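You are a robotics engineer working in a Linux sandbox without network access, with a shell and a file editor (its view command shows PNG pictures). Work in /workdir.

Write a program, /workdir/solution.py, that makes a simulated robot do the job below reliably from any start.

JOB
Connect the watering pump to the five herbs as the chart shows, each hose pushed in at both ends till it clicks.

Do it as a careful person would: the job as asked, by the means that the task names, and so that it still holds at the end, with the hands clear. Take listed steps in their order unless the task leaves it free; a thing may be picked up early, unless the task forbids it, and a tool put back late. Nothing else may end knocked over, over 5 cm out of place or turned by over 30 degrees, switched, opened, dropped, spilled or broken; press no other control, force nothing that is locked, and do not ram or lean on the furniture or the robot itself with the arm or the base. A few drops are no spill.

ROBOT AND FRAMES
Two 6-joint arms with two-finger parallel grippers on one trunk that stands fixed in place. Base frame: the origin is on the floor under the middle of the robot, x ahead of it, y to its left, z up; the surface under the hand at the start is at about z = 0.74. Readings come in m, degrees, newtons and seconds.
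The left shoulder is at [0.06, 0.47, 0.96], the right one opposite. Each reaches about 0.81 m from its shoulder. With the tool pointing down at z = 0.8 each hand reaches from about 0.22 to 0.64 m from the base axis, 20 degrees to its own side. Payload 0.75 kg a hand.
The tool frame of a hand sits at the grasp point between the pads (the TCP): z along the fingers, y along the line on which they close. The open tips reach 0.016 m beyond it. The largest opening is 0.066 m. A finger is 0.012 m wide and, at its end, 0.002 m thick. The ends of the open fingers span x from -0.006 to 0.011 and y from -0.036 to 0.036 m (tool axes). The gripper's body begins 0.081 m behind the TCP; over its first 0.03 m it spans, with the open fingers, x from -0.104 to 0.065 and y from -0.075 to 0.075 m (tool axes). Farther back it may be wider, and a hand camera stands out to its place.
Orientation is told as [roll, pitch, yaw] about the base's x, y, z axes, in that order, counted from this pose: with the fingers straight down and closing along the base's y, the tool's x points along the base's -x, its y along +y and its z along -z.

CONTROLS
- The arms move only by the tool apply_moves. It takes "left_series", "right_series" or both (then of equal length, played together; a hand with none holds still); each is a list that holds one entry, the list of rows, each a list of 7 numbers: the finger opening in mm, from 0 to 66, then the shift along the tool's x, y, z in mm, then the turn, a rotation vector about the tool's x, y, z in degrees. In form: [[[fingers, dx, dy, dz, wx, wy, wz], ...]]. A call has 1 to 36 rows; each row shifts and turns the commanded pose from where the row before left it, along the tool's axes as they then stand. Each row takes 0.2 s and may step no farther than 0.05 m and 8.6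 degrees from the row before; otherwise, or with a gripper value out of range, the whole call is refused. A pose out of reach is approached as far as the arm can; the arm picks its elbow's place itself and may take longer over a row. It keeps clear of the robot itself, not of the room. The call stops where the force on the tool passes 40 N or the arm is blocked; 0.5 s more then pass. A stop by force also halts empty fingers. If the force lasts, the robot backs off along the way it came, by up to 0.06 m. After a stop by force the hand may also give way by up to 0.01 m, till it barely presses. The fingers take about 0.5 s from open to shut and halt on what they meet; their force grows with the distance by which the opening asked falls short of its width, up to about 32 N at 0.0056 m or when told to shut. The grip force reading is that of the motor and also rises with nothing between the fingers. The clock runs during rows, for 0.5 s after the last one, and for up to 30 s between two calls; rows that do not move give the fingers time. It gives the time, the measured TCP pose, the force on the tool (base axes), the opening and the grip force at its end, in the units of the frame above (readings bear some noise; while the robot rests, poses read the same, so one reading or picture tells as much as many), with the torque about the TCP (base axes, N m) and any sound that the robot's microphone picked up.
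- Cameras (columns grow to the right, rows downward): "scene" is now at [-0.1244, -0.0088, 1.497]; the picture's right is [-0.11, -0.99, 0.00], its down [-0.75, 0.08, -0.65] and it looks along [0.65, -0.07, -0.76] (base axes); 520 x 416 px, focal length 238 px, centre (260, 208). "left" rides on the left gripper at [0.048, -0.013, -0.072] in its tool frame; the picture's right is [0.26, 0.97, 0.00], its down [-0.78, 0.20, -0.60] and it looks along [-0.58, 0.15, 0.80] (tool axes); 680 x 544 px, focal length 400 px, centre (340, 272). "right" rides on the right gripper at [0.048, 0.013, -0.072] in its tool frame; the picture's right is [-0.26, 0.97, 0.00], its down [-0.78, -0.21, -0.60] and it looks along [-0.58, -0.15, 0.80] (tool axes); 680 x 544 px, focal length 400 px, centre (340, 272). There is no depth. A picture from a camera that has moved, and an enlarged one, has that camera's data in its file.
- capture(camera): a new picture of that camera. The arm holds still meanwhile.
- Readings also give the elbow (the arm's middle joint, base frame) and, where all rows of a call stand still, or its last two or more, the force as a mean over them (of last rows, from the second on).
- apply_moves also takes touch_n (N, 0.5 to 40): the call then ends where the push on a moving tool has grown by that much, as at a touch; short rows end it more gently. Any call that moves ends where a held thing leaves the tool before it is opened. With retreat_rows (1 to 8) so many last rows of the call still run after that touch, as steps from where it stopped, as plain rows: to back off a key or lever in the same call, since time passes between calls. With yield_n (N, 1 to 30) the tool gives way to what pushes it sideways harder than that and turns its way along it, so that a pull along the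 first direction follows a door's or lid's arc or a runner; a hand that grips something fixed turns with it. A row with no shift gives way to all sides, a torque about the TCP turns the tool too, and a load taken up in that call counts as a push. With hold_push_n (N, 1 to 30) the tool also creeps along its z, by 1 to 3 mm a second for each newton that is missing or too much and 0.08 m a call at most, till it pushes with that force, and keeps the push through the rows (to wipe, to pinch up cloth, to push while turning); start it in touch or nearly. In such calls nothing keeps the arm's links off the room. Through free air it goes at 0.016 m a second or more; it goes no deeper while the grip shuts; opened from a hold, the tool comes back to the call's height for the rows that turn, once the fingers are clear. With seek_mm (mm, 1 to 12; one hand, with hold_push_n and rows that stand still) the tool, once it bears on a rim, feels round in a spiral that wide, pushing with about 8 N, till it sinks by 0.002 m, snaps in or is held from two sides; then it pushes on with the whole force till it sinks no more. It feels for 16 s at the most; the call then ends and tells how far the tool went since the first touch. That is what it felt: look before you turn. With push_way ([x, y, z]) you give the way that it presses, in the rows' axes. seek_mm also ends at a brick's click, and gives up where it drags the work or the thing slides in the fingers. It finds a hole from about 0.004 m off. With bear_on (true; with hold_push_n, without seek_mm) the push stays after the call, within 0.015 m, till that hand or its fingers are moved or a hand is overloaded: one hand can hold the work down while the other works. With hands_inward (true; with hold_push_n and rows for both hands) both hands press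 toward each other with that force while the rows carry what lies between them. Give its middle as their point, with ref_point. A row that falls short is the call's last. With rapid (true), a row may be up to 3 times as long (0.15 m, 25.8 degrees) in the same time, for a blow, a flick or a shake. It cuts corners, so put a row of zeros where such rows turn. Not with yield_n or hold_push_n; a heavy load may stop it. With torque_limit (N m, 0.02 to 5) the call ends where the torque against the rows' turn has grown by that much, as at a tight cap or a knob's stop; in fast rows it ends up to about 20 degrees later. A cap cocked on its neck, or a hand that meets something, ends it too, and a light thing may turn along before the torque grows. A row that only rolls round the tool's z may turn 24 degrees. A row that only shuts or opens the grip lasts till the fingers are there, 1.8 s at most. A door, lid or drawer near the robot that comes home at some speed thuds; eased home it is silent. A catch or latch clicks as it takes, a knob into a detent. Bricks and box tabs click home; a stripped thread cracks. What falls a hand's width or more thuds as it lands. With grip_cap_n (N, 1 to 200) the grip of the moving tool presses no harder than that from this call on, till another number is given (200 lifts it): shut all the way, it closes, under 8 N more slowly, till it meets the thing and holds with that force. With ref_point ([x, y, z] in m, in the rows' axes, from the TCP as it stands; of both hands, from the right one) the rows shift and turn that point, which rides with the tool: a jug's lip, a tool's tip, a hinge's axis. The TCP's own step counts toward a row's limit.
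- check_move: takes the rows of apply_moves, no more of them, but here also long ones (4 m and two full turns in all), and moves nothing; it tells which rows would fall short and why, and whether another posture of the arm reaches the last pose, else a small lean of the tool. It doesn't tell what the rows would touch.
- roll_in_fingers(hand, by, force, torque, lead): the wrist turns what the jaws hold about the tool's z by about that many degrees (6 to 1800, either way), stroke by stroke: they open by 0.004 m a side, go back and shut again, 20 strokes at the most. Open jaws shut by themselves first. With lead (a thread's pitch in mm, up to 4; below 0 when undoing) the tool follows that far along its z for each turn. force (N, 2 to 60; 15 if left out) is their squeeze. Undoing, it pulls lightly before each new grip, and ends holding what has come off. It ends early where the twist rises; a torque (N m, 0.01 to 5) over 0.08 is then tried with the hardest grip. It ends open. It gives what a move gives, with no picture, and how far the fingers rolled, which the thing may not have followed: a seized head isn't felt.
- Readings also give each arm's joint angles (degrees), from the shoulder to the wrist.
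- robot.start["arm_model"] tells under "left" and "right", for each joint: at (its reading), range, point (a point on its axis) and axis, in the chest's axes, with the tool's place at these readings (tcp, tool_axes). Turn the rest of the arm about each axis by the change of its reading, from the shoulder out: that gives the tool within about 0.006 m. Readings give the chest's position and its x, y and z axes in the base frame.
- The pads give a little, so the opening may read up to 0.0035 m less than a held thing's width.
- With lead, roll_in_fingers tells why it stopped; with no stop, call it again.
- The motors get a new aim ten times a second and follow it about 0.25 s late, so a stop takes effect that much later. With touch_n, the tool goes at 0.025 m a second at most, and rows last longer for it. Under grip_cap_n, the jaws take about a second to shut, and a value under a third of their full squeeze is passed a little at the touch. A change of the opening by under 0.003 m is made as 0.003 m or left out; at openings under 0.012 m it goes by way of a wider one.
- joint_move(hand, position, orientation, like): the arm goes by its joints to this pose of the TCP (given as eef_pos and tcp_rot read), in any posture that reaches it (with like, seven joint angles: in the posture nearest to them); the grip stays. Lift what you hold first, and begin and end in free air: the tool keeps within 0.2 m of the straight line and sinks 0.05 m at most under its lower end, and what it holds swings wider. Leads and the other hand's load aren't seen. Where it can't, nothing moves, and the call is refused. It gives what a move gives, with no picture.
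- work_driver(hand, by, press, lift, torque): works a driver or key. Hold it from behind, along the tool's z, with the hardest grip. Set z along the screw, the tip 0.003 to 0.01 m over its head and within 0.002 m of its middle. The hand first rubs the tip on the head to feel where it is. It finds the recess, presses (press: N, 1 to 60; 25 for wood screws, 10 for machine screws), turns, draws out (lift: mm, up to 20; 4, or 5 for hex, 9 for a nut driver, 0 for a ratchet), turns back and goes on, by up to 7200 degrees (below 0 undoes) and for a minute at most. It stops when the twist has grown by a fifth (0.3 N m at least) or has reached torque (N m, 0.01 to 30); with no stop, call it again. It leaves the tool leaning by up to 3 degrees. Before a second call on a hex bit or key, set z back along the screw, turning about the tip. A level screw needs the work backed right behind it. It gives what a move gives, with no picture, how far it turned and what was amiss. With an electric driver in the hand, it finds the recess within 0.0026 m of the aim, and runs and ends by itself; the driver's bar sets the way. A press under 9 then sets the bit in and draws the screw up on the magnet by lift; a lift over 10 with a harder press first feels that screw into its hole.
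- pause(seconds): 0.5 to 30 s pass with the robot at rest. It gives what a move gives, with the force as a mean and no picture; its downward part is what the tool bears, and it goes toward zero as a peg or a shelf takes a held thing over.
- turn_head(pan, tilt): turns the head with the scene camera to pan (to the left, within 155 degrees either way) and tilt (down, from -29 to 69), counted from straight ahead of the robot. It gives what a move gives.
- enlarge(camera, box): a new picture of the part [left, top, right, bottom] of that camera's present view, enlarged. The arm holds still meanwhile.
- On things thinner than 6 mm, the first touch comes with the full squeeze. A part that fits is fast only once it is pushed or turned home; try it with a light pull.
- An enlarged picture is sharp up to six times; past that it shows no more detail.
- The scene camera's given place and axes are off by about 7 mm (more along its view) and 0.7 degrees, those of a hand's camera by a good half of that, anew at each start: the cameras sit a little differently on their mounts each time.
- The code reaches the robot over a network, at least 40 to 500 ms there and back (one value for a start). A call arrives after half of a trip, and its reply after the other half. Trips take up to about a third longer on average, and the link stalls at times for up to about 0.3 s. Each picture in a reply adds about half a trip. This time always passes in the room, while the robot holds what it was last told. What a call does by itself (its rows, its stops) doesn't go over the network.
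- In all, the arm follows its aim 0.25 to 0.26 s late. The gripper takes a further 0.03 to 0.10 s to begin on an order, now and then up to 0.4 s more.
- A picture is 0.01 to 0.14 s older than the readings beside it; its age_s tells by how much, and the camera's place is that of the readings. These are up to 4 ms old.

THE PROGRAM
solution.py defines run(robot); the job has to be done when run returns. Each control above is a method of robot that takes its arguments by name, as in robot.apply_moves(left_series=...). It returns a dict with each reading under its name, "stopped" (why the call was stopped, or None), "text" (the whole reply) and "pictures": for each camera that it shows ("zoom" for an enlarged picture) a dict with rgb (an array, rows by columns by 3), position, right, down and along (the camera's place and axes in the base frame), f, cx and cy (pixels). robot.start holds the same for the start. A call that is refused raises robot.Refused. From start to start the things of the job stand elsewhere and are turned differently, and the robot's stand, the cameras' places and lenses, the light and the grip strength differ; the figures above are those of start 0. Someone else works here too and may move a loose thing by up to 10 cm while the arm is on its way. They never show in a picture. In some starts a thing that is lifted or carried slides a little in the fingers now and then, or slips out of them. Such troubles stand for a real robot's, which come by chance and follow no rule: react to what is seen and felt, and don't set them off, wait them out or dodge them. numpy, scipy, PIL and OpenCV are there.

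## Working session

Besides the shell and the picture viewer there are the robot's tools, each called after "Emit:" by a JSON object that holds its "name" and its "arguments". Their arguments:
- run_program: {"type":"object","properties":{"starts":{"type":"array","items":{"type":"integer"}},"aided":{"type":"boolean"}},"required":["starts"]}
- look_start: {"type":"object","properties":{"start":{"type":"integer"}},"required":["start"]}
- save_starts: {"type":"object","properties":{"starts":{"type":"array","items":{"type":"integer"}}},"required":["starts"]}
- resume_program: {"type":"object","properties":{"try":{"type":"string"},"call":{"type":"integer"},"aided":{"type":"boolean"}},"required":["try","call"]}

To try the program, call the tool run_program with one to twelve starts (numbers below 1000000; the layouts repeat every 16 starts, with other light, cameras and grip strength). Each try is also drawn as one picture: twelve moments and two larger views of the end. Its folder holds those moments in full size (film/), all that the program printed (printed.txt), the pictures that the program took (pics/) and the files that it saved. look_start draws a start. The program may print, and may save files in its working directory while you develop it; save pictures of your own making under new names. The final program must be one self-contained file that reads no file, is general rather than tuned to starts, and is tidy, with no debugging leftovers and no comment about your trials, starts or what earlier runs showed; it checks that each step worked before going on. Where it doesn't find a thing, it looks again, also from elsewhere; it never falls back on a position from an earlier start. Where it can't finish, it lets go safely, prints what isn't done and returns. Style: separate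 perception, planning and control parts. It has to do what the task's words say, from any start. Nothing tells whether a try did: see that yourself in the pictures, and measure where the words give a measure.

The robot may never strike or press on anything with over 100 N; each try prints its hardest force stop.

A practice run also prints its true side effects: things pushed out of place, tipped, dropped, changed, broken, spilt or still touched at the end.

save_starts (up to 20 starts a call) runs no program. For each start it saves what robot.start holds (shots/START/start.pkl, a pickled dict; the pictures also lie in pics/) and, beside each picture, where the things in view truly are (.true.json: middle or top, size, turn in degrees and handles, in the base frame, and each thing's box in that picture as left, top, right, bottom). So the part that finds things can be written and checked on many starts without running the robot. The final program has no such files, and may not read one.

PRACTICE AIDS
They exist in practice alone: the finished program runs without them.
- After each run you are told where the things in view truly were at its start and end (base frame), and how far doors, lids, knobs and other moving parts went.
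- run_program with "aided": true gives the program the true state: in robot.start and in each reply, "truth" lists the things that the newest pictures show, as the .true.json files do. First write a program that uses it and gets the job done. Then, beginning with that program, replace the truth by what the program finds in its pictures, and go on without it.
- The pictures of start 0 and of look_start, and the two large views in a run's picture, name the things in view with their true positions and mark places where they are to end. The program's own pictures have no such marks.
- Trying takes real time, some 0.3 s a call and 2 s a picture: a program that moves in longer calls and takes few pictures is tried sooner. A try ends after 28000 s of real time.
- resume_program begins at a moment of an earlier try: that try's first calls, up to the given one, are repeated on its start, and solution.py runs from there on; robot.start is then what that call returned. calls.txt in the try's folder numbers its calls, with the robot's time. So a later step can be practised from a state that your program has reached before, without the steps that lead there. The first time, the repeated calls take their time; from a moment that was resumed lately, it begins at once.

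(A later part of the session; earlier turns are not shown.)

```bash
cd /workdir/dev; cat src/00_head.py src/10_model.py src/20_view.py
```

```text
"""Connect the watering pump to the five herbs as the chart shows.

The hand cameras first calibrate both arms on the wood grain of the table, then
find the sockets and read the chart.  Each plug is picked up, measured between
the fingers, lined up with its socket and pushed in till it clicks.

Parts: geometry, arm model, perception, planning, control, the job.
Lengths are in metres and angles in radians unless a name says otherwise.
"""
import itertools
import re
from collections import Counter
from dataclasses import dataclass, field
from functools import cached_property, lru_cache, partial

import cv2
import numpy as np
from scipy import ndimage
from scipy.cluster.hierarchy import fclusterdata
from scipy.optimize import least_squares, linear_sum_assignment
from scipy.spatial.transform import Rotation

HANDS = ("left", "right")
SIDE = {"left": 1.0, "right": -1.0}
OTHER = {"left": "right", "right": "left"}
AHEAD, LEFT, UP = np.eye(3)
TABLE_Z = 0.74

# A plug along its axis, counted from the middle of its body toward its tip.
BODY_HALF, BODY_R = 0.013, 0.008
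TIP_END, TIP_R = 0.025, 0.0035
CONE_END, CONE_R = -0.024, (0.005, 0.0032)
HOSE_LENGTH, HOSE_R = 0.51, 0.003
SEATED_DEPTH = TIP_END - BODY_HALF

# The fronts of the pump and the planters.
SOCKET_Z, SOCKET_R = TABLE_Z + 0.040, 0.0038
OUTLET_PITCH = 0.036
PUMP_MARGIN, PLANTER_MARGIN = 0.028, 0.052
FRONT_TOP, STEMS_TOP, LEAVES_TOP = TABLE_Z + 0.092, TABLE_Z + 0.160, TABLE_Z + 0.200
STEMS_BEHIND = 0.005
LABEL_RISE, LABEL_SIZE = 0.032, (0.080, 0.026)
NUMBER_RISE, NUMBER_SIZE = 0.026, (0.026, 0.028)

# The gripper in its tool axes: the corners of the finger on the side of +y when shut, at three levels,
# and the low and high corners of its rail, its motor, its bracket and its camera.
FINGER_END = np.array([0.0035, 0.0, 0.0164])
FINGER = np.array([[[-0.0015, 0.0, 0.0164], [0.0085, 0.0, 0.0164], [0.0085, 0.0017, 0.0164], [-0.0015, 0.0017, 0.0164]],
                   [[-0.025, 0.0057, -0.045], [0.025, 0.0057, -0.045], [0.025, 0.028, -0.045], [-0.025, 0.028, -0.045]],
                   [[-0.018, 0.006, -0.072], [0.018, 0.006, -0.072], [0.018, 0.028, -0.072], [-0.018, 0.028, -0.072]]])
GRIPPER_BOXES = np.array([[[-0.021, -0.076, -0.098], [0.018, 0.076, -0.072]],
                          [[-0.04, -0.03, -0.17], [0.03, 0.03, -0.098]],
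                          [[-0.104, -0.022, -0.135], [-0.04, 0.022, -0.098]],
                          [[0.042, -0.028, -0.09], [0.066, 0.028, -0.068]]])
WIDE_OPEN = 0.066

# The table's near edge, and the robot's own platform just behind it.
TABLE_EDGE, PLATFORM_X, PLATFORM_Z = 0.185, 0.17, 0.83


# =============================================================== geometry

DOWNWARD = np.diag([-1.0, 1.0, -1.0])


def unit(v):
    return v / np.linalg.norm(v, axis=-1, keepdims=True)


def turn(rotvec):
    """The rotation matrix of a rotation vector."""
    return cv2.Rodrigues(np.asarray(rotvec, float))[0]


def rotvec(matrix):
    return Rotation.from_matrix(matrix).as_rotvec()


def nearest_rotation(matrix):
    u, _, vt = np.linalg.svd(matrix)
    return u @ vt


def tool_rotation(roll_deg, pitch_deg, yaw_deg):
    """The tool's axes (as columns) for an orientation as the robot tells it."""
    return Rotation.from_euler("xyz", [roll_deg, pitch_deg, yaw_deg], degrees=True).as_matrix() @ DOWNWARD


def heading(yaw):
    return np.array([np.cos(yaw), np.sin(yaw), 0.0])


def grid(*axes):
    return np.array(list(itertools.product(*axes)))


def yaw_of(direction):
    return float(np.arctan2(direction[1], direction[0]))


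@dataclass
class Pose:
    p: np.ndarray
    R: np.ndarray

    def to_world(self, points):
        return np.asarray(points) @ self.R.T + self.p

    def to_local(self, points):
        return (np.asarray(points) - self.p) @ self.R

    def shifted(self, shift):
        return Pose(self.p + shift, self.R)

    def moved(self, shift):
        """Shifted along its own axes."""
        return Pose(self.to_world(shift), self.R)

    def __matmul__(self, other):
        return Pose(self.to_world(other.p), self.R @ other.R)

    def inverse(self):
        return Pose(-self.p @ self.R, self.R.T)

    def angle_to(self, other):
        return np.linalg.norm(rotvec(self.R.T @ other.R))

    def near(self, other, distance, angle):
        return np.linalg.norm(other.p - self.p) < distance and self.angle_to(other) < angle

    def toward(self, other, share):
        """The pose that lies this share of the way to another."""
        return Pose(self.p + share * (other.p - self.p), self.R @ turn(share * rotvec(self.R.T @ other.R)))

    def steps_to(self, other, step, step_turn):
        count = int(np.ceil(max(np.linalg.norm(other.p - self.p) / step, self.angle_to(other) / step_turn, 1)))
        return [self.toward(other, (i + 1) / count) for i in range(count)]


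# ============================================================== arm model

JOINTS = [0, 1, 3, 4, 5, 6]


def camera_pose(picture):
    axes = np.stack([picture["right"], picture["down"], picture["along"]], axis=1)
    return Pose(np.array(picture["position"], float), nearest_rotation(axes))


def twist(q):
    """How far the wrist's two rolling joints together turn the hand."""
    return q[3] + q[5]


class ArmModel:
    """One arm's kinematics, both as its motors read it and as it truly stands.

    `error` holds what the readings leave out: six joint offsets, the tilt and
    shift of the arm's foot, the shift and turn of the camera on its mount, and
    the shift of the fingers.
    """
    OFFSET, FOOT_TILT, FOOT_SHIFT, CAMERA_SHIFT, CAMERA_TURN, FINGER_SHIFT = (
        slice(0, 6), slice(6, 8), slice(8, 11), slice(11, 14), slice(14, 17), slice(17, 20))
    ERROR_SPREAD = np.array([0.035] * 6 + [0.008] * 2 + [0.0015] * 3 + [0.004] * 3 + [0.007] * 3 + [0.001] * 3)
    EASY_REACH, LIMIT_MARGIN, LEAST_BEND, MOST_TWIST = 0.585, np.radians(4), np.radians(9), np.radians(168)

    def __init__(self, start, hand):
        told = start["arm_model"][hand]
        chest = np.array(start["chest position"], float)
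        self.hand = hand
        self.home = np.radians(told["at"])[JOINTS]
        self.limits = np.radians(told["range"])[JOINTS]
        self.points = np.array(told["point"])[JOINTS] + chest
        self.axes = unit(np.array(told["axis"])[JOINTS])
        self.tool = Pose(told["tcp"] + chest, nearest_rotation(np.array(told["tool_axes"]).T))
        camera = camera_pose(start["pictures"][hand])
        self.mount = Pose(self.tool.to_local(camera.p), self.tool.R.T @ camera.R)
        self.error = np.zeros(len(self.ERROR_SPREAD))

    def chain(self, q):
        """The tool's pose as read, and a point on each joint's axis, and these axes."""
        rotation, shift = np.eye(3), np.zeros(3)
        points, axes = np.empty((6, 3)), np.empty((6, 3))
        for i in range(6):
            points[i], axes[i] = rotation @ self.points[i] + shift, rotation @ self.axes[i]
            rotation = rotation @ turn(self.axes[i] * (q[i] - self.home[i]))
            shift = points[i] - rotation @ self.points[i]
        return Pose(rotation @ self.tool.p + shift, rotation @ self.tool.R), points, axes

    def read_pose(self, q):
        return self.chain(q)[0]

    def jacobian(self, q):
        pose, points, axes = self.chain(q)
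        return np.vstack([np.cross(axes, pose.p - points).T, axes.T])

    def solve_read(self, goal, seed, damping=1e-6):
        """The joint readings nearest to `seed` at which the tool reads `goal`."""
        q = np.array(seed, float)
        for _ in range(25):
            pose, points, axes = self.chain(q)
            miss = np.r_[goal.p - pose.p, rotvec(goal.R @ pose.R.T)]
            if np.abs(miss).max() < 2e-6:
                break
            jac = np.vstack([np.cross(axes, pose.p - points).T, axes.T])
            step = np.linalg.solve(jac.T @ jac + damping * np.eye(6), jac.T @ miss)
            q += step * min(1.0, 0.3 / max(np.abs(step).max(), 1e-9))
        return q

    def foot(self):
        tilt = turn(np.r_[self.error[self.FOOT_TILT], 0.0])
        return Pose(self.points[1] - tilt @ self.points[1] + self.error[self.FOOT_SHIFT], tilt)

    def true_pose(self, q):
        pose, foot = self.read_pose(q + self.error[self.OFFSET]), self.foot()
        return Pose(foot.to_world(pose.to_world(self.error[self.FINGER_SHIFT])), foot.R @ pose.R)

    def solve_true(self, goal, seed):
        """The joint readings nearest to `seed` at which the tool truly stands at `goal`."""
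        foot, offset = self.foot(), self.error[self.OFFSET]
        place = foot.to_local(goal.to_world(-self.error[self.FINGER_SHIFT]))
        return self.solve_read(Pose(place, foot.R.T @ goal.R), seed + offset) - offset

    def place_point(self, q, point_of, place):
        """Turn the first three joints till a point of the arm is at a place."""
        q = np.array(q, float)
        for _ in range(20):
            pose, points, axes = self.chain(q)
            point = point_of(pose, points)
            if np.linalg.norm(place - point) < 1e-4:
                break
            jac = np.cross(axes[:3], point - points[:3]).T
            step = np.linalg.solve(jac.T @ jac + 1e-5 * np.eye(3), jac.T @ (place - point))
            q[:3] += step * min(1.0, 0.4 / np.abs(step).max())
        return q

    def wrist(self, tool):
        return tool.to_world(self.tool.to_local(self.points[4]))

    def stretch(self, tool):
        return float(np.linalg.norm(self.wrist(tool) - self.points[1]))

    def posture(self, goal):
        """The joint readings, with the elbow up and the wrist bent down, for a true pose; None out of easy reach."""
        wrist = self.wrist(goal)
        out = wrist - self.points[1]
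        if self.stretch(goal) > self.EASY_REACH or np.hypot(*out[:2]) < 0.15:
            return None
        swing = (yaw_of(out) - yaw_of(self.points[4] - self.points[1])) * np.sign(self.axes[0, 2])
        q = self.place_point(np.r_[self.home[0] + swing, 0.6, 1.6, 0, 0, 0], lambda _, points: points[4], wrist)
        straight, _, axes = self.chain(q)
        frame = nearest_rotation(np.stack([axes[3], axes[4], np.cross(axes[3], axes[4])], axis=1))
        bend = Rotation.from_matrix(frame.T @ goal.R @ straight.R.T @ frame).as_euler("XYX")
        q[3:] = bend * [1, 1, np.sign(axes[3] @ axes[5])]
        q = self.solve_true(goal, q - self.error[self.OFFSET])
        within = (q > self.limits[:, 0] + self.LIMIT_MARGIN) & (q < self.limits[:, 1] - self.LIMIT_MARGIN)
        reached = np.linalg.norm(self.true_pose(q).p - goal.p) < 1e-3
        return q if reached and within.all() and q[4] > self.LEAST_BEND and abs(twist(q)) < self.MOST_TWIST else None

    def path(self, start, end, step):
        """Postures from one to another: the tool goes straight while the wrist's joints turn evenly."""
        first, last = self.read_pose(start), self.read_pose(end)
        turned = max(np.abs(end - start).max(), first.angle_to(last))
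        count = int(np.ceil(max(np.linalg.norm(last.p - first.p) / step, turned / np.radians(7), 1)))
        return [self.place_point(start + share * (end - start), lambda pose, _: pose.p,
                                 first.p + share * (last.p - first.p))
                for share in np.arange(1, count) / count] + [end]

    def true_mount(self):
        place = self.mount.p + self.error[self.CAMERA_SHIFT] - self.error[self.FINGER_SHIFT]
        return Pose(place, turn(self.error[self.CAMERA_TURN]) @ self.mount.R)

    def true_camera(self, q):
        tool, mount = self.true_pose(q), self.true_mount()
        return Pose(tool.to_world(mount.p), tool.R @ mount.R)

    def joints_of_picture(self, picture, seed):
        camera = camera_pose(picture)
        rotation = camera.R @ self.mount.R.T
        return self.solve_read(Pose(camera.p - rotation @ self.mount.p, rotation), seed, damping=1e-4)


# ================================================= perception: pictures

class View:
    """A picture from a hand's camera, placed by the arm's model."""

    def __init__(self, model, picture, seed, opening=WIDE_OPEN):
        self.model = model
        self.rgb = np.ascontiguousarray(picture["rgb"])
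        self.f = float(picture["f"])
        self.centre = np.array([picture["cx"], picture["cy"]], float) - 0.5
        self.q = model.joints_of_picture(picture, seed)
        self.opening = opening
        self.place()

    def place(self):
        self.tool, self.camera = self.model.true_pose(self.q), self.model.true_camera(self.q)

    @cached_property
    def clear(self):
        """One where the hand's own fingers are not in the picture."""
        mask = np.ones(self.rgb.shape[:2], np.uint8)
        for side, levels in itertools.product((1, -1), (FINGER[:2], FINGER[1:])):
            corners = (levels.reshape(-1, 3) + [0, self.opening / 2, 0]) * [1, side, 1]
            hull = cv2.convexHull(self.project(self.tool.to_world(corners)).astype(np.float32))
            cv2.fillConvexPoly(mask, np.round(hull).astype(np.int32), 0)
        return mask

    @property
    def colours(self):
        return colour_maps(self)

    @cached_property
    def shades(self):
        """The picture with equal steps for equal ratios of light, in the shade as in the open."""
        return np.log(cv2.GaussianBlur(self.rgb.astype(np.float32), (0, 0), 0.9) + 10.0)

    def project(self, points):
        local = self.camera.to_local(points)
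        return self.centre + self.f * local[..., :2] / np.maximum(local[..., 2:], 1e-4)

    def rays(self, pixels):
        flat = (np.asarray(pixels, float) - self.centre) / self.f
        return unit(np.concatenate([flat, np.ones_like(flat[..., :1])], axis=-1)) @ self.camera.R.T

    def on_plane(self, pixels, origin, normal):
        rays = self.rays(pixels)
        return self.camera.p + rays * ((origin - self.camera.p) @ normal / (rays @ normal))[..., None]

    def on_level(self, pixels, z):
        return self.on_plane(pixels, z * UP, UP)

    def sample(self, image, points):
        """The values of an image of this view at a grid of points in the room."""
        return read(image, self.project(points))

    def shows(self, points):
        return bool(self.sample(self.clear, points[None]).all())

    def overlooks(self, points, steepness):
        """Which of a grid of points it shows from at least so steeply above (the sine of the angle)."""
        return (self.sample(self.clear, points) > 0) & (unit(self.camera.p - points)[..., 2] > steepness)

    def flatten(self, sheet):
        """The picture as it falls on a sheet, and where on the sheet it shows anything."""
        return self.sample(self.rgb, sheet.points), self.sample(self.clear * 255, sheet.points) == 255


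class Sheet:
    """A rectangle in the room with a grid of pixels on it."""

    def __init__(self, corner, right, down, size, pixel):
        self.corner, self.right, self.down, self.pixel = corner, right, down, pixel
        self.shape = (int(round(size[1] / pixel)), int(round(size[0] / pixel)))
        rows, columns = np.indices(self.shape)
        self.points = self.at(np.stack([columns, rows], axis=-1)).astype(np.float32)

    def at(self, pixels):
        pixels = np.asarray(pixels, float) * self.pixel
        return self.corner + pixels[..., :1] * self.right + pixels[..., 1:] * self.down

    def pixels(self, points):
        shift = np.asarray(points) - self.corner
        return np.stack([shift @ self.right, shift @ self.down], axis=-1) / self.pixel


def table_sheet(z, pixel):
    """The part of the table before the robot, seen from above."""
    return Sheet(np.array([0.66, 0.66, z]), np.array([0.0, -1.0, 0.0]), np.array([-1.0, 0.0, 0.0]),
                 (1.32, 0.52), pixel)


def table_in_view(view, z, pixel, steepness):
    """As much of the table as holds all that a view overlooks."""
    coarse = table_sheet(z, 0.01)
    box = np.array(cv2.boundingRect(view.overlooks(coarse.points, steepness).astype(np.uint8)))
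    return Sheet(coarse.at(box[:2] - 1), coarse.right, coarse.down, (box[2:] + 2) * coarse.pixel, pixel)


def disc(diameter):
    size = int(round(diameter)) | 1
    return cv2.getStructuringElement(cv2.MORPH_ELLIPSE, (size, size))


def grey(rgb):
    return cv2.cvtColor(rgb, cv2.COLOR_RGB2GRAY)


def read(image, pixels):
    """The values of an image at a grid of pixels; zero outside it."""
    return cv2.remap(image, np.clip(pixels, -9999, 9999).astype(np.float32), None, cv2.INTER_LINEAR)


def bilinear(image, pixels):
    return ndimage.map_coordinates(image, [pixels[..., 1], pixels[..., 0]], order=1, mode="nearest")
```

```bash
cd /workdir/dev; cat src/50_plugs.py
```

```text
# ==================================================== perception: plugs

HOSE_COLOURS = ("red", "blue", "yellow", "green", "black")
# The shares of red and green in the colours that are about.
TINTS = {"red": (0.64, 0.19), "blue": (0.21, 0.29), "yellow": (0.50, 0.405), "green": (0.22, 0.53),
         "grey": (0.36, 0.335), "wood": (0.45, 0.34)}


def tint_shares(rgb):
    """For each tint, how surely each pixel has it."""
    light = rgb.astype(np.float32) + 3.0
    red, green = np.moveaxis(light[..., :2] / light.sum(axis=-1, keepdims=True), -1, 0)
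    far = np.array([(red - r) ** 2 + 2.5 * (green - g) ** 2 for r, g in TINTS.values()])
    near = np.exp((far.min(axis=0) - far) / 0.003)
    return dict(zip(TINTS, near / near.sum(axis=0)))


@lru_cache(maxsize=3)
def colour_maps(view):
    """For each hose colour and for white, how surely each pixel of a view has it."""
    rgb = cv2.GaussianBlur(view.rgb, (0, 0), 0.6)
    shares = tint_shares(rgb)
    level = rgb.max(axis=-1).astype(np.float32)
    bright = level / np.percentile(level[view.clear > 0], 65)
    lit = np.clip((level - 12) / 16, 0, 1)
    maps = {colour: shares[colour] * lit for colour in HOSE_COLOURS if colour in shares}
    brown = np.clip((0.62 - (rgb[..., 2] + np.float32(3)) / (level + 3)) / 0.2, 0, 1)
    maps["black"] = np.clip((0.6 - bright) / 0.25, 0, 1) * (1 - sum(maps.values())) * (1 - 0.6 * brown)
    maps["white"] = np.clip((bright - 0.4) / 0.2, 0, 1) * shares["grey"]
    return maps


def ring(along, radius, count):
    angles = 2 * np.pi * (np.arange(count) + 0.5) / count
    return np.stack([np.full(count, along), radius * np.cos(angles), radius * np.sin(angles)], axis=1)


# A plug in its own axes: x toward the tip, two of the body's eight flats facing along y.
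CORNER_R = BODY_R / np.cos(np.pi / 8)
BODY = np.vstack([ring(BODY_HALF, CORNER_R, 8), ring(-BODY_HALF, CORNER_R, 8)])
CONE = np.vstack([ring(-BODY_HALF, CONE_R[0], 12), ring(CONE_END, CONE_R[1], 12)])
TIP = np.vstack([ring(BODY_HALF, TIP_R, 12), ring(TIP_END - 0.002, TIP_R, 12), ring(TIP_END, 0.6 * TIP_R, 12)])


def lying(place, yaw):
    """The pose of a level plug."""
    return Pose(np.array(place, float), turn(yaw * UP))


class Outline:
    """Points on the outline of a plug in a view, with the outward direction in the picture at each."""

    def __init__(self, view, pose, spacing=0.0015):
        scale = view.f / view.camera.to_local(pose.p)[2]
        from_behind = pose.to_local(view.camera.p)[0] < BODY_HALF
        hulls = []
        for part in (BODY, CONE, TIP):
            pixels = view.project(pose.to_world(part))
            order = cv2.convexHull(pixels.astype(np.float32), clockwise=False, returnPoints=False).ravel()
            side = np.roll(pixels[order], -1, axis=0) - pixels[order]
            hulls.append((part[order], pixels[order], side, unit(side[:, ::-1] * [1, -1])))
        hidden_by = ([1] if from_behind else [1, 2], [0], [0])
        points, normals, on_tip = [], [], []
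        for index, (corners, pixels, side, outward) in enumerate(hulls):
            ends = np.r_[0, np.cumsum(np.linalg.norm(side, axis=1))]
            stops = np.arange(0.5 * spacing * scale, ends[-1], spacing * scale)
            edge = np.searchsorted(ends, stops) - 1
            share = ((stops - ends[edge]) / np.diff(ends)[edge])[:, None]
            found = corners[edge] + share * (np.roll(corners, -1, axis=0) - corners)[edge]
            shown = found[:, 0] > CONE_END + 1e-5
            at = pixels[edge] + share * side[edge]
            for other in hidden_by[index]:
                shown &= np.einsum("nek,ek->ne", at[:, None] - hulls[other][1], hulls[other][3]).max(axis=1) > 0
            points.append(found[shown])
            normals.append(outward[edge][shown])
            on_tip.append(np.full(shown.sum(), index == 2))
        self.points, self.normals, self.on_tip = map(np.concatenate, (points, normals, on_tip))
        self.scale = scale

    def contrast(self, view, colour, pose, shifts, reach):
        """For each shift of the pose, how much more of the plug's colours lies just inside than just outside."""
        pixels = view.project(pose.to_world(self.points) + shifts[:, None])
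        step = self.normals * max(reach * self.scale, 1.5)
        gain = np.zeros(pixels.shape[:2], np.float32)
        for name, chosen in ((colour, ~self.on_tip), ("white", self.on_tip)):
            if chosen.any():
                image, at = view.colours[name], pixels[:, chosen]
                gain[:, chosen] = read(image, at - step[chosen]) - read(image, at + step[chosen])
        free = read(view.clear, pixels - step) * read(view.clear, pixels + step)
        return (gain * free).mean(axis=1)


@dataclass(eq=False)
class Plug:
    colour: str
    pose: Pose
    quality: float

    @property
    def axis(self):
        return self.pose.R[:, 0]


def fit_lying_plug(view, colour, place, axis=None):
    """The plug of this colour that lies about at this place, and about along an axis if that is known."""
    def tried(pose, turns_deg, step, count, reach):
        shifts = grid(range(-count, count + 1), range(-count, count + 1), [0]) * step
        found = []
        for angle in np.radians(turns_deg):
            turned = Pose(pose.p, turn(angle * UP) @ pose.R)
            scores = Outline(view, turned).contrast(view, colour, turned, shifts, reach)
            found.append(Plug(colour, turned.shifted(shifts[scores.argmax()]), float(scores.max())))
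        return sorted(found, key=lambda plug: -plug.quality)

    turns_deg = np.arange(0, 360, 15) if axis is None else np.degrees(yaw_of(axis)) + np.arange(-30, 31, 15)
    rough = tried(lying(place, 0.0), turns_deg, 0.002, 4, 0.0022)
    if rough[0].quality < 0.3:
        return rough[0]
    reverse = [plug for plug in rough if plug.axis @ rough[0].axis < 0]
    better = max((tried(plug.pose, np.arange(-3, 4) * 4.0, 0.001, 3, 0.0013)[0] for plug in rough[:1] + reverse[:1]),
                 key=lambda plug: plug.quality)
    return tried(better.pose, np.arange(-2, 3) * 1.5, 0.0004, 2, 0.001)[0]


def find_plugs(view, floor):
    """The plugs that a view shows lying where `floor` (a test for places) allows them."""
    sheet = table_in_view(view, TABLE_Z + BODY_R, 0.002, 0.4)
    allowed = floor(sheet.points) & view.overlooks(sheet.points, 0.4)
    core, plugs = disc(5) / np.float32(disc(5).sum()), []
    for colour in HOSE_COLOURS:
        flat = view.sample(view.colours[colour] * view.clear, sheet.points)
        strength = cv2.filter2D(flat, -1, core) - cv2.blur(flat, (19, 19))
        strength = cv2.GaussianBlur(strength, (0, 0), 1.5) * allowed
        peaks = np.argwhere((strength == cv2.dilate(strength, disc(13))) & (strength > 0.38))
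        for peak in sorted(peaks, key=lambda at: -strength[tuple(at)])[:4]:
            plug = fit_lying_plug(view, colour, sheet.at(peak[::-1]))
            if plug.quality > 0.48:
                plugs.append(plug)
    return plugs


def plug_edges(view, pose, spacing):
    """Points (plug axes) on the outline of a plug and on the near rim of its body, with the normals in the picture."""
    outline, eye = Outline(view, pose, spacing), pose.to_local(view.camera.p)
    points, normals = [outline.points], [outline.normals]
    corners = ring(np.sign(eye[0]) * BODY_HALF, CORNER_R, 8)
    for first, last in zip(corners, np.roll(corners, -1, axis=0)) if abs(eye[0]) > BODY_HALF else ():
        if unit((first + last)[1:]) @ eye[1:] > BODY_R:
            points.append(np.linspace(first, last, int(np.linalg.norm(last - first) / spacing) + 2)[1:-1])
            side = np.diff(view.project(pose.to_world([first, last])), axis=0)
            normals.append(np.repeat(unit(side[:, ::-1] * [1, -1]), len(points[-1]), axis=0))
    return np.vstack(points), np.vstack(normals)


def edge_strength(view, pixels, normals, reach):
    """From zero to one, how much the picture changes across edges at a grid of pixels."""
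    change = read(view.shades, pixels + reach * normals) - read(view.shades, pixels - reach * normals)
    change = np.linalg.norm(change, axis=-1)
    return change / (change + 0.25)


def nudged(pose, step):
    """A pose shifted along its own axes and turned about them."""
    return pose @ Pose(step[:3], turn(step[3:]))


def track_plug(view, pose, spread, free=None):
    """Move a plug's pose, by about this spread in its own axes, onto the nearest edges; also gives how well they fit."""
    scale, total = view.f / view.camera.to_local(pose.p)[2], np.zeros(6)
    for reach in np.maximum(scale * np.array([0.0014, 0.0009, 0.0006, 0.0005]), 2.5):
        points, normals = plug_edges(view, pose, 0.0007)
        pixels = view.project(pose.to_world(points))
        offsets = np.linspace(-reach, reach, 25)
        across = pixels[:, None] + offsets[:, None] * normals[:, None]
        strength = edge_strength(view, across, normals[:, None], 1.0)
        best = (strength * (1 - 0.5 * (offsets / reach) ** 2)).argmax(axis=1)
        around = np.clip(best[:, None] + np.arange(-2, 3), 0, 24)
        best = np.take_along_axis(around, np.take_along_axis(strength, around, 1).argmax(axis=1)[:, None], 1)[:, 0]
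        weight = (strength.max(axis=1) - strength.min(axis=1)) * (np.abs(best - 12) < 12)
        if free is not None:
            weight *= read(free, across).min(axis=1)
        moves = np.stack([((view.project(nudged(pose, step).to_world(points)) - pixels) * normals).sum(axis=1) * 1e3
                          for step in 1e-3 * np.diag(spread)], axis=1)
        step = np.zeros(6)
        for _ in range(6):
            trust = weight / (1 + ((offsets[best] - moves @ step) / (0.3 * reach)) ** 2)
            step = np.linalg.solve(moves.T * trust @ moves / 3 + np.eye(6), moves.T * trust @ offsets[best] / 3 - total)
        pose, total = nudged(pose, step * spread), total + step
    return pose, float(np.mean(weight / (1 + ((offsets[best] - moves @ step) / 0.8) ** 2)))


def refit_plug(view, plug):
    """The pose in which a close view shows a level plug that was seen before; None if it is gone."""
    found = fit_lying_plug(view, plug.colour, plug.pose.p, plug.axis)
    spread = np.array([0.003, 0.003, 0.0001, 0.1, 0.002, 0.1])
    pose, quality = max((track_plug(view, start, spread, view.clear) for start in (found.pose, plug.pose)),
                        key=lambda fit: fit[1])
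    dbg("refit col %.2f edge %.2f" % (found.quality, quality))  #DBG
    if found.quality < 0.25 or found.quality + 1.5 * quality < 0.6:
        return None
    pose = found.pose if found.quality > 0.7 else pose
    return lying([*pose.p[:2], plug.pose.p[2]], yaw_of(pose.R[:, 0])) if pose.R[:, 0] @ plug.axis > 0.95 else None


def fit_held_plug(view, colour, expected):
    """The plug between the fingers, with its pose in the tool's axes; it can slide along the pads and pivot."""
    shifts = grid(range(-12, 13), [0], range(-12, 13)) * 0.0008
    rough = []
    for angle in np.radians(np.arange(-6, 7) * 5.0):
        pose = view.tool @ Pose(expected.p, turn(angle * LEFT) @ expected.R)
        points, normals = plug_edges(view, pose, 0.0015)
        pixels = view.project(pose.to_world(points) + (shifts @ view.tool.R.T)[:, None])
        scores = edge_strength(view, pixels, normals, 2.5).mean(axis=1)
        rough.append((scores.max(), pose.shifted(view.tool.R @ shifts[scores.argmax()])))
    starts = [view.tool @ expected] + [pose for _, pose in sorted(rough, key=lambda option: -option[0])[:3]]
    spread = np.array([0.003, 0.0002, 0.003, 0.05, 0.15, 0.003])
    fits = [track_plug(view, pose, spread) for pose in starts]
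    pose, quality = max([(fits[0][0], 1.1 * fits[0][1])] + fits[1:], key=lambda fit: fit[1])
    held = view.tool.inverse() @ pose
    axis = unit(held.R[:, 0] * [1, 0, 1])
    side = np.sign(expected.R[1, 1]) * LEFT
    return Plug(colour, Pose(held.p * [1, 0, 1], np.stack([axis, side, np.cross(axis, side)], axis=1)), quality)


def depth_in_socket(view, colour, socket):
    """How deep a view shows the tip of a plug of this colour in a socket; None if it shows no such plug there."""
    pose = socket.plug_pose(SEATED_DEPTH)
    offsets = grid(np.arange(-0.012, 0.0041, 0.0005), np.arange(-0.003, 0.0031, 0.001), [0])
    outline = Outline(view, pose)
    shown = outline.points[:, 0] < BODY_HALF - 0.001
    outline.points, outline.normals, outline.on_tip = outline.points[shown], outline.normals[shown], outline.on_tip[shown]
    scores = outline.contrast(view, colour, pose, offsets @ pose.R.T, 0.001)
    dbg("  in socket", colour, offsets[scores.argmax()] * 1000, "q %.2f" % scores.max())  #DBG
    return SEATED_DEPTH + offsets[scores.argmax(), 0] if scores.max() > 0.3 else None


def beside_plug(view, held):
    """One where a view shows neither the fingers nor the plug that they hold."""
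    free = view.clear.copy()
    for part in (BODY, TIP):
        hull = cv2.convexHull(view.project((view.tool @ held).to_world(part)).astype(np.float32))
        cv2.fillConvexPoly(free, np.round(hull).astype(np.int32), 0)
    return cv2.erode(free, disc(5))


def hose_pieces(view, colour, floor):
    """Straight bits of a hose that lie clear of other things, each as a plug that would lie there."""
    points, own = table_sheet(TABLE_Z + HOSE_R, 0.002).points, view.colours[colour] * view.clear
    things = np.max([view.colours[other] * (0.3 if other == "black" != colour else 1) for other in HOSE_COLOURS], axis=0)
    places = points[(view.sample(own, points) > 0.6) & floor(points) & view.overlooks(points, 0.5)]
    if not len(places):
        return []

    def along(image, yaw, side):
        line = grid(np.linspace(-0.013, 0.013, 7), [side], [0]) @ turn(yaw * UP).T
        return view.sample(image, places[:, None] + line).mean(axis=1)

    yaws, sides = np.radians(np.arange(0, 180, 10)), (-0.012, -0.009, -0.006, 0.006, 0.009, 0.012)
    scores = np.array([along(own, yaw, 0) - np.max([along(things, yaw, side) for side in sides], axis=0) for yaw in yaws])
    pieces = []
    for index in np.argsort(-scores.max(axis=0)):
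        pose = lying([*places[index, :2], TABLE_Z + BODY_R], yaws[scores[:, index].argmax()])
        if scores[:, index].max() > 0.55 and all(np.linalg.norm(pose.p - other.pose.p) > 0.015 for other in pieces):
            pieces.append(Plug(colour, pose, float(scores[:, index].max())))
    return pieces


class HoseMap:
    """Where hoses were last seen to lie on the table."""

    def __init__(self):
        self.sheet = table_sheet(TABLE_Z + HOSE_R, 0.002)
        self.marks = {colour: np.zeros(self.sheet.shape, np.float32) for colour in HOSE_COLOURS}

    def note(self, view):
        """Add what a view shows. A mark goes only where the table is seen bare, for one thing may hide another."""
        points = self.sheet.points
        shown = view.overlooks(points, 0.6) & (points[..., 0] > TABLE_EDGE + 0.015)
        shares = {colour: view.sample(view.colours[colour], points) for colour in self.marks}
        bare = sum(shares.values()) < 0.4
        for colour, marks in self.marks.items():
            marks[shown & bare] = 0
            marks[shown & (shares[colour] > 0.65)] = 1

    def others(self, plug, along, across):
        """One where another hose lies, on a grid of places along and across a plug."""
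        places = plug.pose.to_world(np.stack(np.meshgrid(along, across, [0.0]), axis=-1)[:, :, 0])
        pixels = self.sheet.pixels(places)
        return np.max([read(marks, pixels) for colour, marks in self.marks.items() if colour != plug.colour], axis=0)

    def hems_in(self, plug):
        """Whether another hose runs along a plug's side, where the fingers would pinch it too."""
        along, across = np.linspace(-0.01, 0.01, 9), BODY_R + np.linspace(0.0005, 0.005, 4)
        return any(self.others(plug, along, side * across).max(axis=0).mean() > 0.55 for side in (1, -1))

    def clutter(self, plug):
        """The share of the ground round a plug that other hoses cover."""
        return float(self.others(plug, np.linspace(-0.024, 0.024, 13), np.linspace(-0.018, 0.018, 13)).mean())


def plugs_in(view, bench):
    """The loose plugs in a view; those in the sockets are left out."""
    seated = [(colour, unit(socket.plug_pose(SEATED_DEPTH).p - view.camera.p)) for socket, colour in bench.seated.items()]
    return [plug for plug in find_plugs(view, bench.floor)
            if not any(colour == plug.colour and np.linalg.norm(np.cross(ray, plug.pose.p - view.camera.p)) < 0.02
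                       for colour, ray in seated)]
```

```bash
cd /workdir/dev; cat src/60_plan.py
```

```text
# =============================================================== planning

PICK_OPENING, NEAR_OPENING, RELEASE_OPENING, LENGTHWISE_OPENING = 0.027, 0.019, 0.023, 0.036
PUSHING_TILTS = (27, 22)
HOVER = np.array([0.015, 0.0, -0.07])
STANDOFF = 0.036
SELF_MARGIN = 0.007
# A seated hose stands out stiffly from its socket and overhangs this much of the table.
OVERHANG_LENGTH, OVERHANG_HALF_WIDTH = 0.11, 0.05
HOSE_ROOT = np.linspace([-0.036, 0, 0], [-0.075, 0, -0.006], 9)


def edge_points(corners, spacing):
    """Points along the lines between all the corners."""
    return np.vstack([np.linspace(a, b, int(np.linalg.norm(b - a) / spacing) + 2)
                      for a, b in itertools.combinations(corners, 2) if np.linalg.norm(b - a) > 1e-6])


FINGER_CLOUD = np.vstack([edge_points(FINGER[:, corner], 0.004) for corner in range(4)])
HOUSING_CLOUD = np.vstack([edge_points(grid(*box.T), 0.025) for box in GRIPPER_BOXES])


def both_fingers(points, opening):
    opened = points + opening / 2 * LEFT
    return np.vstack([opened, opened * [1, -1, 1]])


def box_distance(points, low, high):
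    beyond = np.maximum(low - points, points - high)
    return float((np.linalg.norm(np.maximum(beyond, 0), axis=1) + np.minimum(beyond.max(axis=1), 0)).min())


def gripper_points(tool, opening):
    return tool.to_world(np.vstack([both_fingers(FINGER_CLOUD, opening), HOUSING_CLOUD]))


def fingers_distance(points, opening):
    """How far points, in the tool's axes, keep from the fingers and the room between them."""
    x, y, z = points.T
    back, front, side = (np.interp(z, FINGER[::-1, 0, 2], FINGER[::-1, corner, axis])
                         for corner, axis in ((0, 0), (1, 0), (2, 1)))
    return float(np.max([back - x, x - front, np.abs(y) - side - opening / 2, z - FINGER_END[2]], axis=0).min())


def platform_distance(points):
    return box_distance(points, np.array([-1, -1, 0]), np.array([PLATFORM_X, 1, PLATFORM_Z]))


def plug_distance(points, pose):
    local = pose.to_local(points)
    across = np.hypot(local[:, 1], local[:, 2])
    body = np.hypot(np.maximum(np.abs(local[:, 0]) - BODY_HALF, 0), np.maximum(across - BODY_R, 0))
    ends = np.hypot(np.maximum(np.abs(local[:, 0]) - TIP_END, 0), np.maximum(across - TIP_R, 0))
    return float(np.minimum(body, ends).min())


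@dataclass
class Bench:
    """What is known to stand and lie on the table."""
    outlets: list
    herbs: list
    chart: dict = field(default_factory=dict)
    loose: list = field(default_factory=list)
    seated: dict = field(default_factory=dict)
    hoses: HoseMap = field(default_factory=HoseMap)

    def front_gap(self, places):
        """How far before the nearest front each place lies."""
        gaps = []
        for socket in self.outlets + self.herbs:
            local = socket.pose.to_local(places)
            gaps.append(np.hypot(np.maximum(-local[..., 0], 0), np.maximum(np.abs(local[..., 1]) - socket.margin, 0)))
        return np.min(gaps, axis=0)

    def floor(self, places):
        """Whether a plug could lie at each place."""
        behind = self.outlets[2].pose.to_local(places)[..., 0]
        return (places[..., 0] > PLATFORM_X) & (behind < 0.08) & (self.front_gap(places) > 0.002)

    def scan(self, view):
        """Take in the plugs and hoses that a view shows; gives the plugs."""
        plugs = plugs_in(view, self)
        self.note(plugs)
        self.hoses.note(view)
        return plugs

    def note(self, plugs):
        """Take in plugs that were just seen; each replaces the nearest one that is too many or too close."""
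        for plug in sorted(plugs, key=lambda plug: plug.quality):
            alike = sorted((other for other in self.loose if other.colour == plug.colour),
                           key=lambda other: np.linalg.norm(other.pose.p - plug.pose.p))
            count = len(alike) + list(self.seated.values()).count(plug.colour)
            if alike and (count >= 2 or np.linalg.norm(alike[0].pose.p - plug.pose.p) < 0.04):
                self.loose.remove(alike[0])
            elif count >= 2:
                continue
            self.loose.append(plug)

    def plug_for(self, colour, socket):
        """The loose plug for a socket; of two, the left one goes to the left socket."""
        side = np.sign(socket.pose.p[1] - self.mate(colour, socket).pose.p[1])
        return max((plug for plug in self.loose if plug.colour == colour),
                   key=lambda plug: side * plug.pose.p[1], default=None)

    def mate(self, colour, socket):
        """The socket for the other end of a hose."""
        return next(end for end in self.chart[colour] if end is not socket)

    def open_ends(self):
        """The colours and sockets that the chart asks for and that are not joined yet."""
        return [(colour, socket) for colour, ends in self.chart.items() for socket in ends if socket not in self.seated]

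    def anchor(self, colour):
        """Where the hose of this colour leaves a socket, if it does."""
        return next((socket.plug_pose(SEATED_DEPTH).to_world(CONE_END * AHEAD)
                     for socket, seated in self.seated.items() if seated == colour), None)

    def exposed(self, plug):
        """Whether a plug lies where a nudge would send it over the table's edge or against a front."""
        return plug is not None and (plug.pose.p[0] < TABLE_EDGE + 0.06 or self.front_gap(plug.pose.p) < 0.045)

    def in_the_way(self, plug, colour, socket):
        """Whether joining a hose to a socket would make another plug hard to take."""
        if plug is None or plug is self.plug_for(colour, socket):
            return False
        ahead, aside, _ = socket.pose.to_local(plug.pose.p)
        overhung = ahead > -OVERHANG_LENGTH and abs(aside) < OVERHANG_HALF_WIDTH
        return overhung or (plug.colour == colour and self.exposed(plug))

    def clearance(self, tool, opening, but=None, top=FRONT_TOP):
        """How far the gripper keeps from the platform, the fronts up to a height, the herbs, and all plugs but one."""
        points = gripper_points(tool, opening)
        gaps = [platform_distance(points)]
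        blocks = [(socket, 0.0, top) for socket in self.outlets + self.herbs]
        for socket, behind, height in blocks + [(herb, STEMS_BEHIND, STEMS_TOP) for herb in self.herbs]:
            if np.linalg.norm((socket.pose.p - tool.p)[:2]) < 0.3:
                gaps.append(box_distance(socket.pose.to_local(points), np.array([behind, -socket.margin - 0.002, -1]),
                                         np.array([0.2, socket.margin + 0.002, height - SOCKET_Z])))
        gaps += [fingers_distance(tool.to_local(socket.pose.to_world(HOSE_ROOT)), opening) - HOSE_R
                 for socket in self.seated if np.linalg.norm(socket.pose.p - tool.p) < 0.15]
        plugs = [plug.pose for plug in self.loose if plug is not but]
        plugs += [socket.plug_pose(SEATED_DEPTH) for socket in self.seated]
        return min(gaps + [plug_distance(points, pose) for pose in plugs if np.linalg.norm(pose.p - tool.p) < 0.12])


def strain(model, tool):
    """How awkward a pose is for an arm: zero when easy, infinite when out of reach."""
    q = model.posture(tool)
    if q is None:
        return np.inf
    return max(0.0, model.stretch(tool) - 0.54) / 0.03 + max(0.0, 25 - np.degrees(q[4])) / 8


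def crowding(gap):
    return np.inf if gap < 0.0015 else max(0.0, 0.008 - gap) / 0.003


@dataclass
class Grasp:
    """A way to take a lying plug: the hand tilted toward its tip, turned about the upright, and rolled about its axis."""
    hand: str
    tilt_deg: float
    roll_deg: float
    yaw_deg: float = 0.0
    along: float = 0.0
    depth: float = 0.0055
    opening: float = PICK_OPENING

    @property
    def lengthwise(self):
        return abs(self.yaw_deg) == 90

    def fits(self, width):
        """Whether the shut fingers hold just the plug's body at this width."""
        return 1.6 < width / BODY_HALF < 2.1 if self.lengthwise else 1.6 < width / BODY_R < 2.02

    def tool(self, plug_pose, opening=None):
        """The tool's pose with the fingers as far down the plug's sides as the table lets them at an opening."""
        rotation = plug_pose.R @ turn(np.radians(self.roll_deg) * AHEAD) @ tool_rotation(0, -self.tilt_deg, self.yaw_deg)
        tool = Pose(plug_pose.to_world(self.along * AHEAD), rotation).moved([0, 0, self.depth] - FINGER_END)
        lowest = tool.to_world(both_fingers(FINGER[0], opening or self.opening))[:, 2].min()
        spare = np.interp(abs(self.roll_deg), [18, 32], [0.0012, 0.0])
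        return tool.moved([0, 0, min(0.0, (TABLE_Z + spare - lowest) / rotation[2, 2])])

    def held(self, plug_pose):
        """The plug's pose in the tool's axes once it is taken."""
        rolled = Pose(plug_pose.p, plug_pose.R @ turn(np.radians(self.roll_deg) * AHEAD))
        return self.tool(plug_pose, 2 * BODY_R).inverse() @ rolled

    def cost(self, model, bench, plug):
        tool = self.tool(plug.pose)
        cost = crowding(bench.clearance(tool, self.opening, but=plug)) + (self.roll_deg / 12) ** 2
        for pose in (tool, tool.moved(HOVER)):
            cost += strain(model, pose) / 2 if np.isfinite(cost) else 0.0
        if np.isfinite(cost):
            as_read = model.read_pose(model.posture(tool))
            cost += crowding(platform_distance(gripper_points(as_read, self.opening)) - SELF_MARGIN)
        return cost


def best_roll(model, bench, socket, held, but=None):
    """The cost of pushing a held plug into a socket, and the roll about its axis that is best for this."""
    options, lever = [(np.inf, 0.0)], abs(socket.pose.to_local(model.points[1])[1])
    for roll in np.radians([0, 8, -8, 16, -16, 24, -24, 32, -32]):
        seated, before = (socket.plug_pose(depth, roll) @ held.inverse() for depth in (SEATED_DEPTH, -STANDOFF))
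        cost = (roll / 0.3) ** 2 + max(0.0, lever - 0.45) / 0.03
        if cost < min(options)[0]:
            cost += crowding(bench.clearance(seated, RELEASE_OPENING, but) + 0.002)
            options.append((cost + max(strain(model, seated), strain(model, before)), roll))
    return min(options)


def approach(model, socket, held, roll, depth):
    """The tool's pose with a held plug's tip at a depth in a socket, or before it.

    The way curves in from one side, so that even the first joint keeps turning one way.
    """
    tool = socket.plug_pose(depth, roll) @ held.inverse()
    side = np.sign((model.wrist(socket.plug_pose(0.0, roll) @ held.inverse()) - model.points[1]) @ socket.pose.R[:, 1])
    return tool.shifted(side * 0.008 * (min(depth, 0.0) / STANDOFF) ** 2 * socket.pose.R[:, 1])


def fit_to_push(held):
    """Whether a plug sits in the fingers so that it can be pushed into a socket."""
    tilt_deg = np.degrees(np.arctan2(held.R[2, 0], -held.R[0, 0]))
    along, _, depth = held.to_local(FINGER_END) * [1, 1, -1]
    return abs(held.R[1, 0]) < 0.5 and 16 < tilt_deg < 40 and -0.009 < along < 0.007 and -0.001 < abs(depth) < 0.012


def direct_grasps(models, bench, plug, socket):
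    """The grasps with which a plug can go straight on into a socket, each with its cost, the best first."""
    options = []
    for hand, tilt in itertools.product(HANDS, PUSHING_TILTS):
        push = best_roll(models[hand], bench, socket, Grasp(hand, tilt, 0).held(plug.pose), but=plug)[0]
        for roll in (0, 10, -10, 18, -18) if np.isfinite(push) else ():
            grasp = Grasp(hand, tilt, roll)
            options.append((push + grasp.cost(models[hand], bench, plug) + (PUSHING_TILTS[0] - tilt) / 5, grasp))
    return sorted((option for option in options if np.isfinite(option[0])), key=lambda option: option[0])


def ranked(models, bench, plug, grasps):
    """Those of the grasps that can work, each with its cost, the best first."""
    options = [(grasp.cost(models[grasp.hand], bench, plug) + 2.5 * grasp.lengthwise + (grasp.yaw_deg == 180), grasp)
               for grasp in grasps]
    return sorted((option for option in options if np.isfinite(option[0])), key=lambda option: option[0])


def lengthwise_grasps(models, bench, plug):
    """The grasps that take a plug's body by its two ends, above the tip and the hose; they need no room beside it."""
    ways = itertools.product(HANDS, (12, 22, 30), (0,), (90, -90))
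    return ranked(models, bench, plug, (Grasp(*way, depth=-TIP_R, opening=LENGTHWISE_OPENING) for way in ways))


def rough_grasps(models, bench, plug):
    """The grasps that are good enough to lay a plug elsewhere."""
    ways = itertools.product(HANDS, (25, 12, 0, -12), (0, 12, -12, 22, -22, 32, -32), (0, 180))
    across = ranked(models, bench, plug, (Grasp(*way) for way in ways))
    return sorted(across + lengthwise_grasps(models, bench, plug), key=lambda option: option[0])


def hose_grasps(models, bench, piece):
    ways = itertools.product(HANDS, (12,), (0, 12, -12, 22, -22), (0, 180))
    return ranked(models, bench, piece, (Grasp(*way, depth=BODY_R, opening=NEAR_OPENING) for way in ways))[:3]


def resting_place(models, bench, hand, q, held, plug, socket, onward):
    """The tool's pose to lay a held plug, from a posture, where it is easy to take on to its socket; or None.

    `onward` tells how much it counts to get nearer to the socket, against staying near.
    """
    anchor, places = bench.anchor(plug.colour), []
    others = np.array([other.pose.p for other in bench.loose if other is not plug] + [np.zeros(3)])
    for x, y, yaw in grid(np.arange(0.28, 0.46, 0.025), np.arange(-0.5, 0.5, 0.025), np.radians([0, 25, -25, 50, -50])):
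        pose = lying([x, y, TABLE_Z + BODY_R + 0.001], yaw_of(plug.axis) + yaw)
        room = np.linalg.norm(others - pose.p, axis=1).min()
        if room > 0.045 and bench.front_gap(pose.p) > OVERHANG_LENGTH + 0.005 and (
                anchor is None or np.linalg.norm(anchor - pose.p) < HOSE_LENGTH - 0.06):
            way = np.linalg.norm(pose.p - plug.pose.p) + onward * np.linalg.norm(pose.p - socket.pose.p)
            clutter = bench.hoses.clutter(Plug(plug.colour, pose, 1.0))
            places.append((way / 0.04 + abs(yaw) * 2 + max(0.0, 0.08 - room) / 0.015 + clutter / 0.05, pose))
    pushers = [other for other in HANDS if np.isfinite(best_roll(
        models[other], bench, socket, Grasp(other, PUSHING_TILTS[0], 0).held(plug.pose), but=plug)[0])]
    options = []
    for cost, pose in sorted(places, key=lambda place: place[0])[:150]:
        if options and cost > min(option[0] for option in options):
            break
        laid = Plug(plug.colour, pose, 1.0)
        tool = pose @ held.inverse()
        cost += strain(models[hand], tool) + crowding(bench.clearance(tool, LENGTHWISE_OPENING, but=plug))
        if np.isfinite(cost) and abs(twist(models[hand].posture(tool)) - twist(q)) < np.pi:
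            retakes = [Grasp(other, PUSHING_TILTS[0], 0).cost(models[other], bench, laid) for other in pushers]
            options.append((cost + 2 * min(retakes + [6.0]), tool))
    return min(options, key=lambda option: option[0])[1] if options else None


def pieces_to_tug(bench, pieces, end, missed):
    """The pieces of a hose by which to draw its end, the nearest first; near a socket it hangs in the air."""
    def fit(piece):
        place, anchor = piece.pose.p, bench.anchor(piece.colour)
        return (0.04 < np.linalg.norm(place - end) < 0.4 and (anchor is None or np.linalg.norm(place - anchor) > 0.14)
                and all(np.linalg.norm(place - other) > 0.025 for other in missed))

    return sorted(filter(fit, pieces), key=lambda piece: np.linalg.norm(piece.pose.p - end))


def tug_shift(bench, piece, end):
    """How to move a piece of a hose so that its end, which lies at a place, is drawn toward the open table."""
    place, anchor = piece.pose.p, bench.anchor(piece.colour)
    middle, away = (PLATFORM_X + bench.outlets[0].pose.p[0]) / 2, (place - end) * [1, 1, 0]
    goal = place + np.clip(middle - place[0], -0.1, 0.1) * AHEAD + min(0.1, 0.3 * np.linalg.norm(away)) * unit(away)
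    if anchor is not None:
        reach = min(np.linalg.norm(place - anchor) + 0.04, HOSE_LENGTH - 0.05)
        goal -= max(0.0, np.linalg.norm(goal - anchor) - reach) * unit((goal - anchor) * [1, 1, 0])
    goal[0] = np.clip(goal[0], PLATFORM_X + 0.09, 2 * middle - PLATFORM_X - 0.08)
    return goal - place


def route(model, bench, start, goal, opening, step):
    """Postures from one to a pose, by a way high enough to keep clear; None if there is none."""
    end = model.posture(goal)
    if end is None:
        return None

    def gap(q):
        return bench.clearance(model.true_pose(q), opening, top=LEAVES_TOP)

    ways = []
    for lift in (0.0, 0.03, 0.06, 0.1, 0.15):
        stops = [start]
        for pose in (model.true_pose(start), goal) if lift else ():
            stops.append(model.posture(pose.shifted(lift * (UP + 0.5 * np.sign(0.33 - pose.p[0]) * AHEAD))))
        stops = [q for q in stops if q is not None] + [end]
        way = [q for first, last in zip(stops, stops[1:]) for q in model.path(first, last, step)]
        ways.append((min(map(gap, way)), way))
        if ways[-1][0] >= min(0.015, gap(start) - 0.002, gap(end) - 0.002):
            return way
    return max(ways, key=lambda option: option[0])[1]


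def viewpoints(model, bench, place, distance, slopes, orientations):
    """Poses of the tool from which its camera sees a place clear of the fingers, at these slopes from its axis."""
    sight = model.true_mount().to_world(distance * unit(np.array([SIDE[model.hand] * slopes[0], slopes[1], 1.0])))
    for orientation in orientations:
        rotation = tool_rotation(*orientation)
        tool = Pose(place - rotation @ sight, rotation)
        if np.isfinite(strain(model, tool)) and bench.clearance(tool, WIDE_OPEN, top=LEAVES_TOP) > 0.015:
            yield tool


def likely_place(bench, colour, socket):
    """Where the loose plug for a socket is likeliest to lie."""
    known, anchor = bench.plug_for(colour, socket), bench.anchor(colour)
    place = known.pose.p if known else socket.pose.to_world([-0.12, 0, TABLE_Z - SOCKET_Z])
    if anchor is not None and np.linalg.norm(place - anchor) > HOSE_LENGTH:
        place = (anchor + HOSE_LENGTH * unit(place - anchor)) * [1, 1, 0] + TABLE_Z * UP
    return place


def search_places(bench, colour, socket):
    """Where to look for a plug, the likeliest place first."""
    likely, anchor = likely_place(bench, colour, socket), bench.anchor(colour)
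    spread = grid([0.25, bench.outlets[0].pose.p[0] - 0.07], np.arange(-0.525, 0.55, 0.15), [TABLE_Z])
    spread = [place for place in spread if anchor is None or np.linalg.norm(place - anchor) < HOSE_LENGTH + 0.1]
    return [likely] + sorted(spread, key=lambda place: np.linalg.norm(place - likely))


def places_at_risk(bench, colour, socket):
    """Where plugs suffer when a hose is joined to a socket: at its other end, and under its overhang."""
    mate = bench.mate(colour, socket)
    other_end = [] if mate in bench.seated else [likely_place(bench, colour, mate)]
    return other_end + [socket.pose.to_world([-0.07, 0, TABLE_Z - SOCKET_Z])]


def next_ends(bench):
    """The open ends in a good order.

    A hose that is begun is finished first. Then come the hoses that lie nearest to the fronts, before
    others hang over them; and of each hose first an exposed end, else the one that drags its other plug less.
    """
    def rank(end):
        colour, socket = end
        plugs = [plug for plug in bench.loose if plug.colour == colour]
        own = bench.plug_for(colour, socket)
        drag = sum(np.linalg.norm(plug.pose.p - socket.pose.p) for plug in plugs if plug is not own)
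        nearest = min((bench.front_gap(plug.pose.p) for plug in plugs), default=1.0)
        return bench.anchor(colour) is None, nearest, colour, not bench.exposed(own), drag

    return sorted(bench.open_ends(), key=rank)
```

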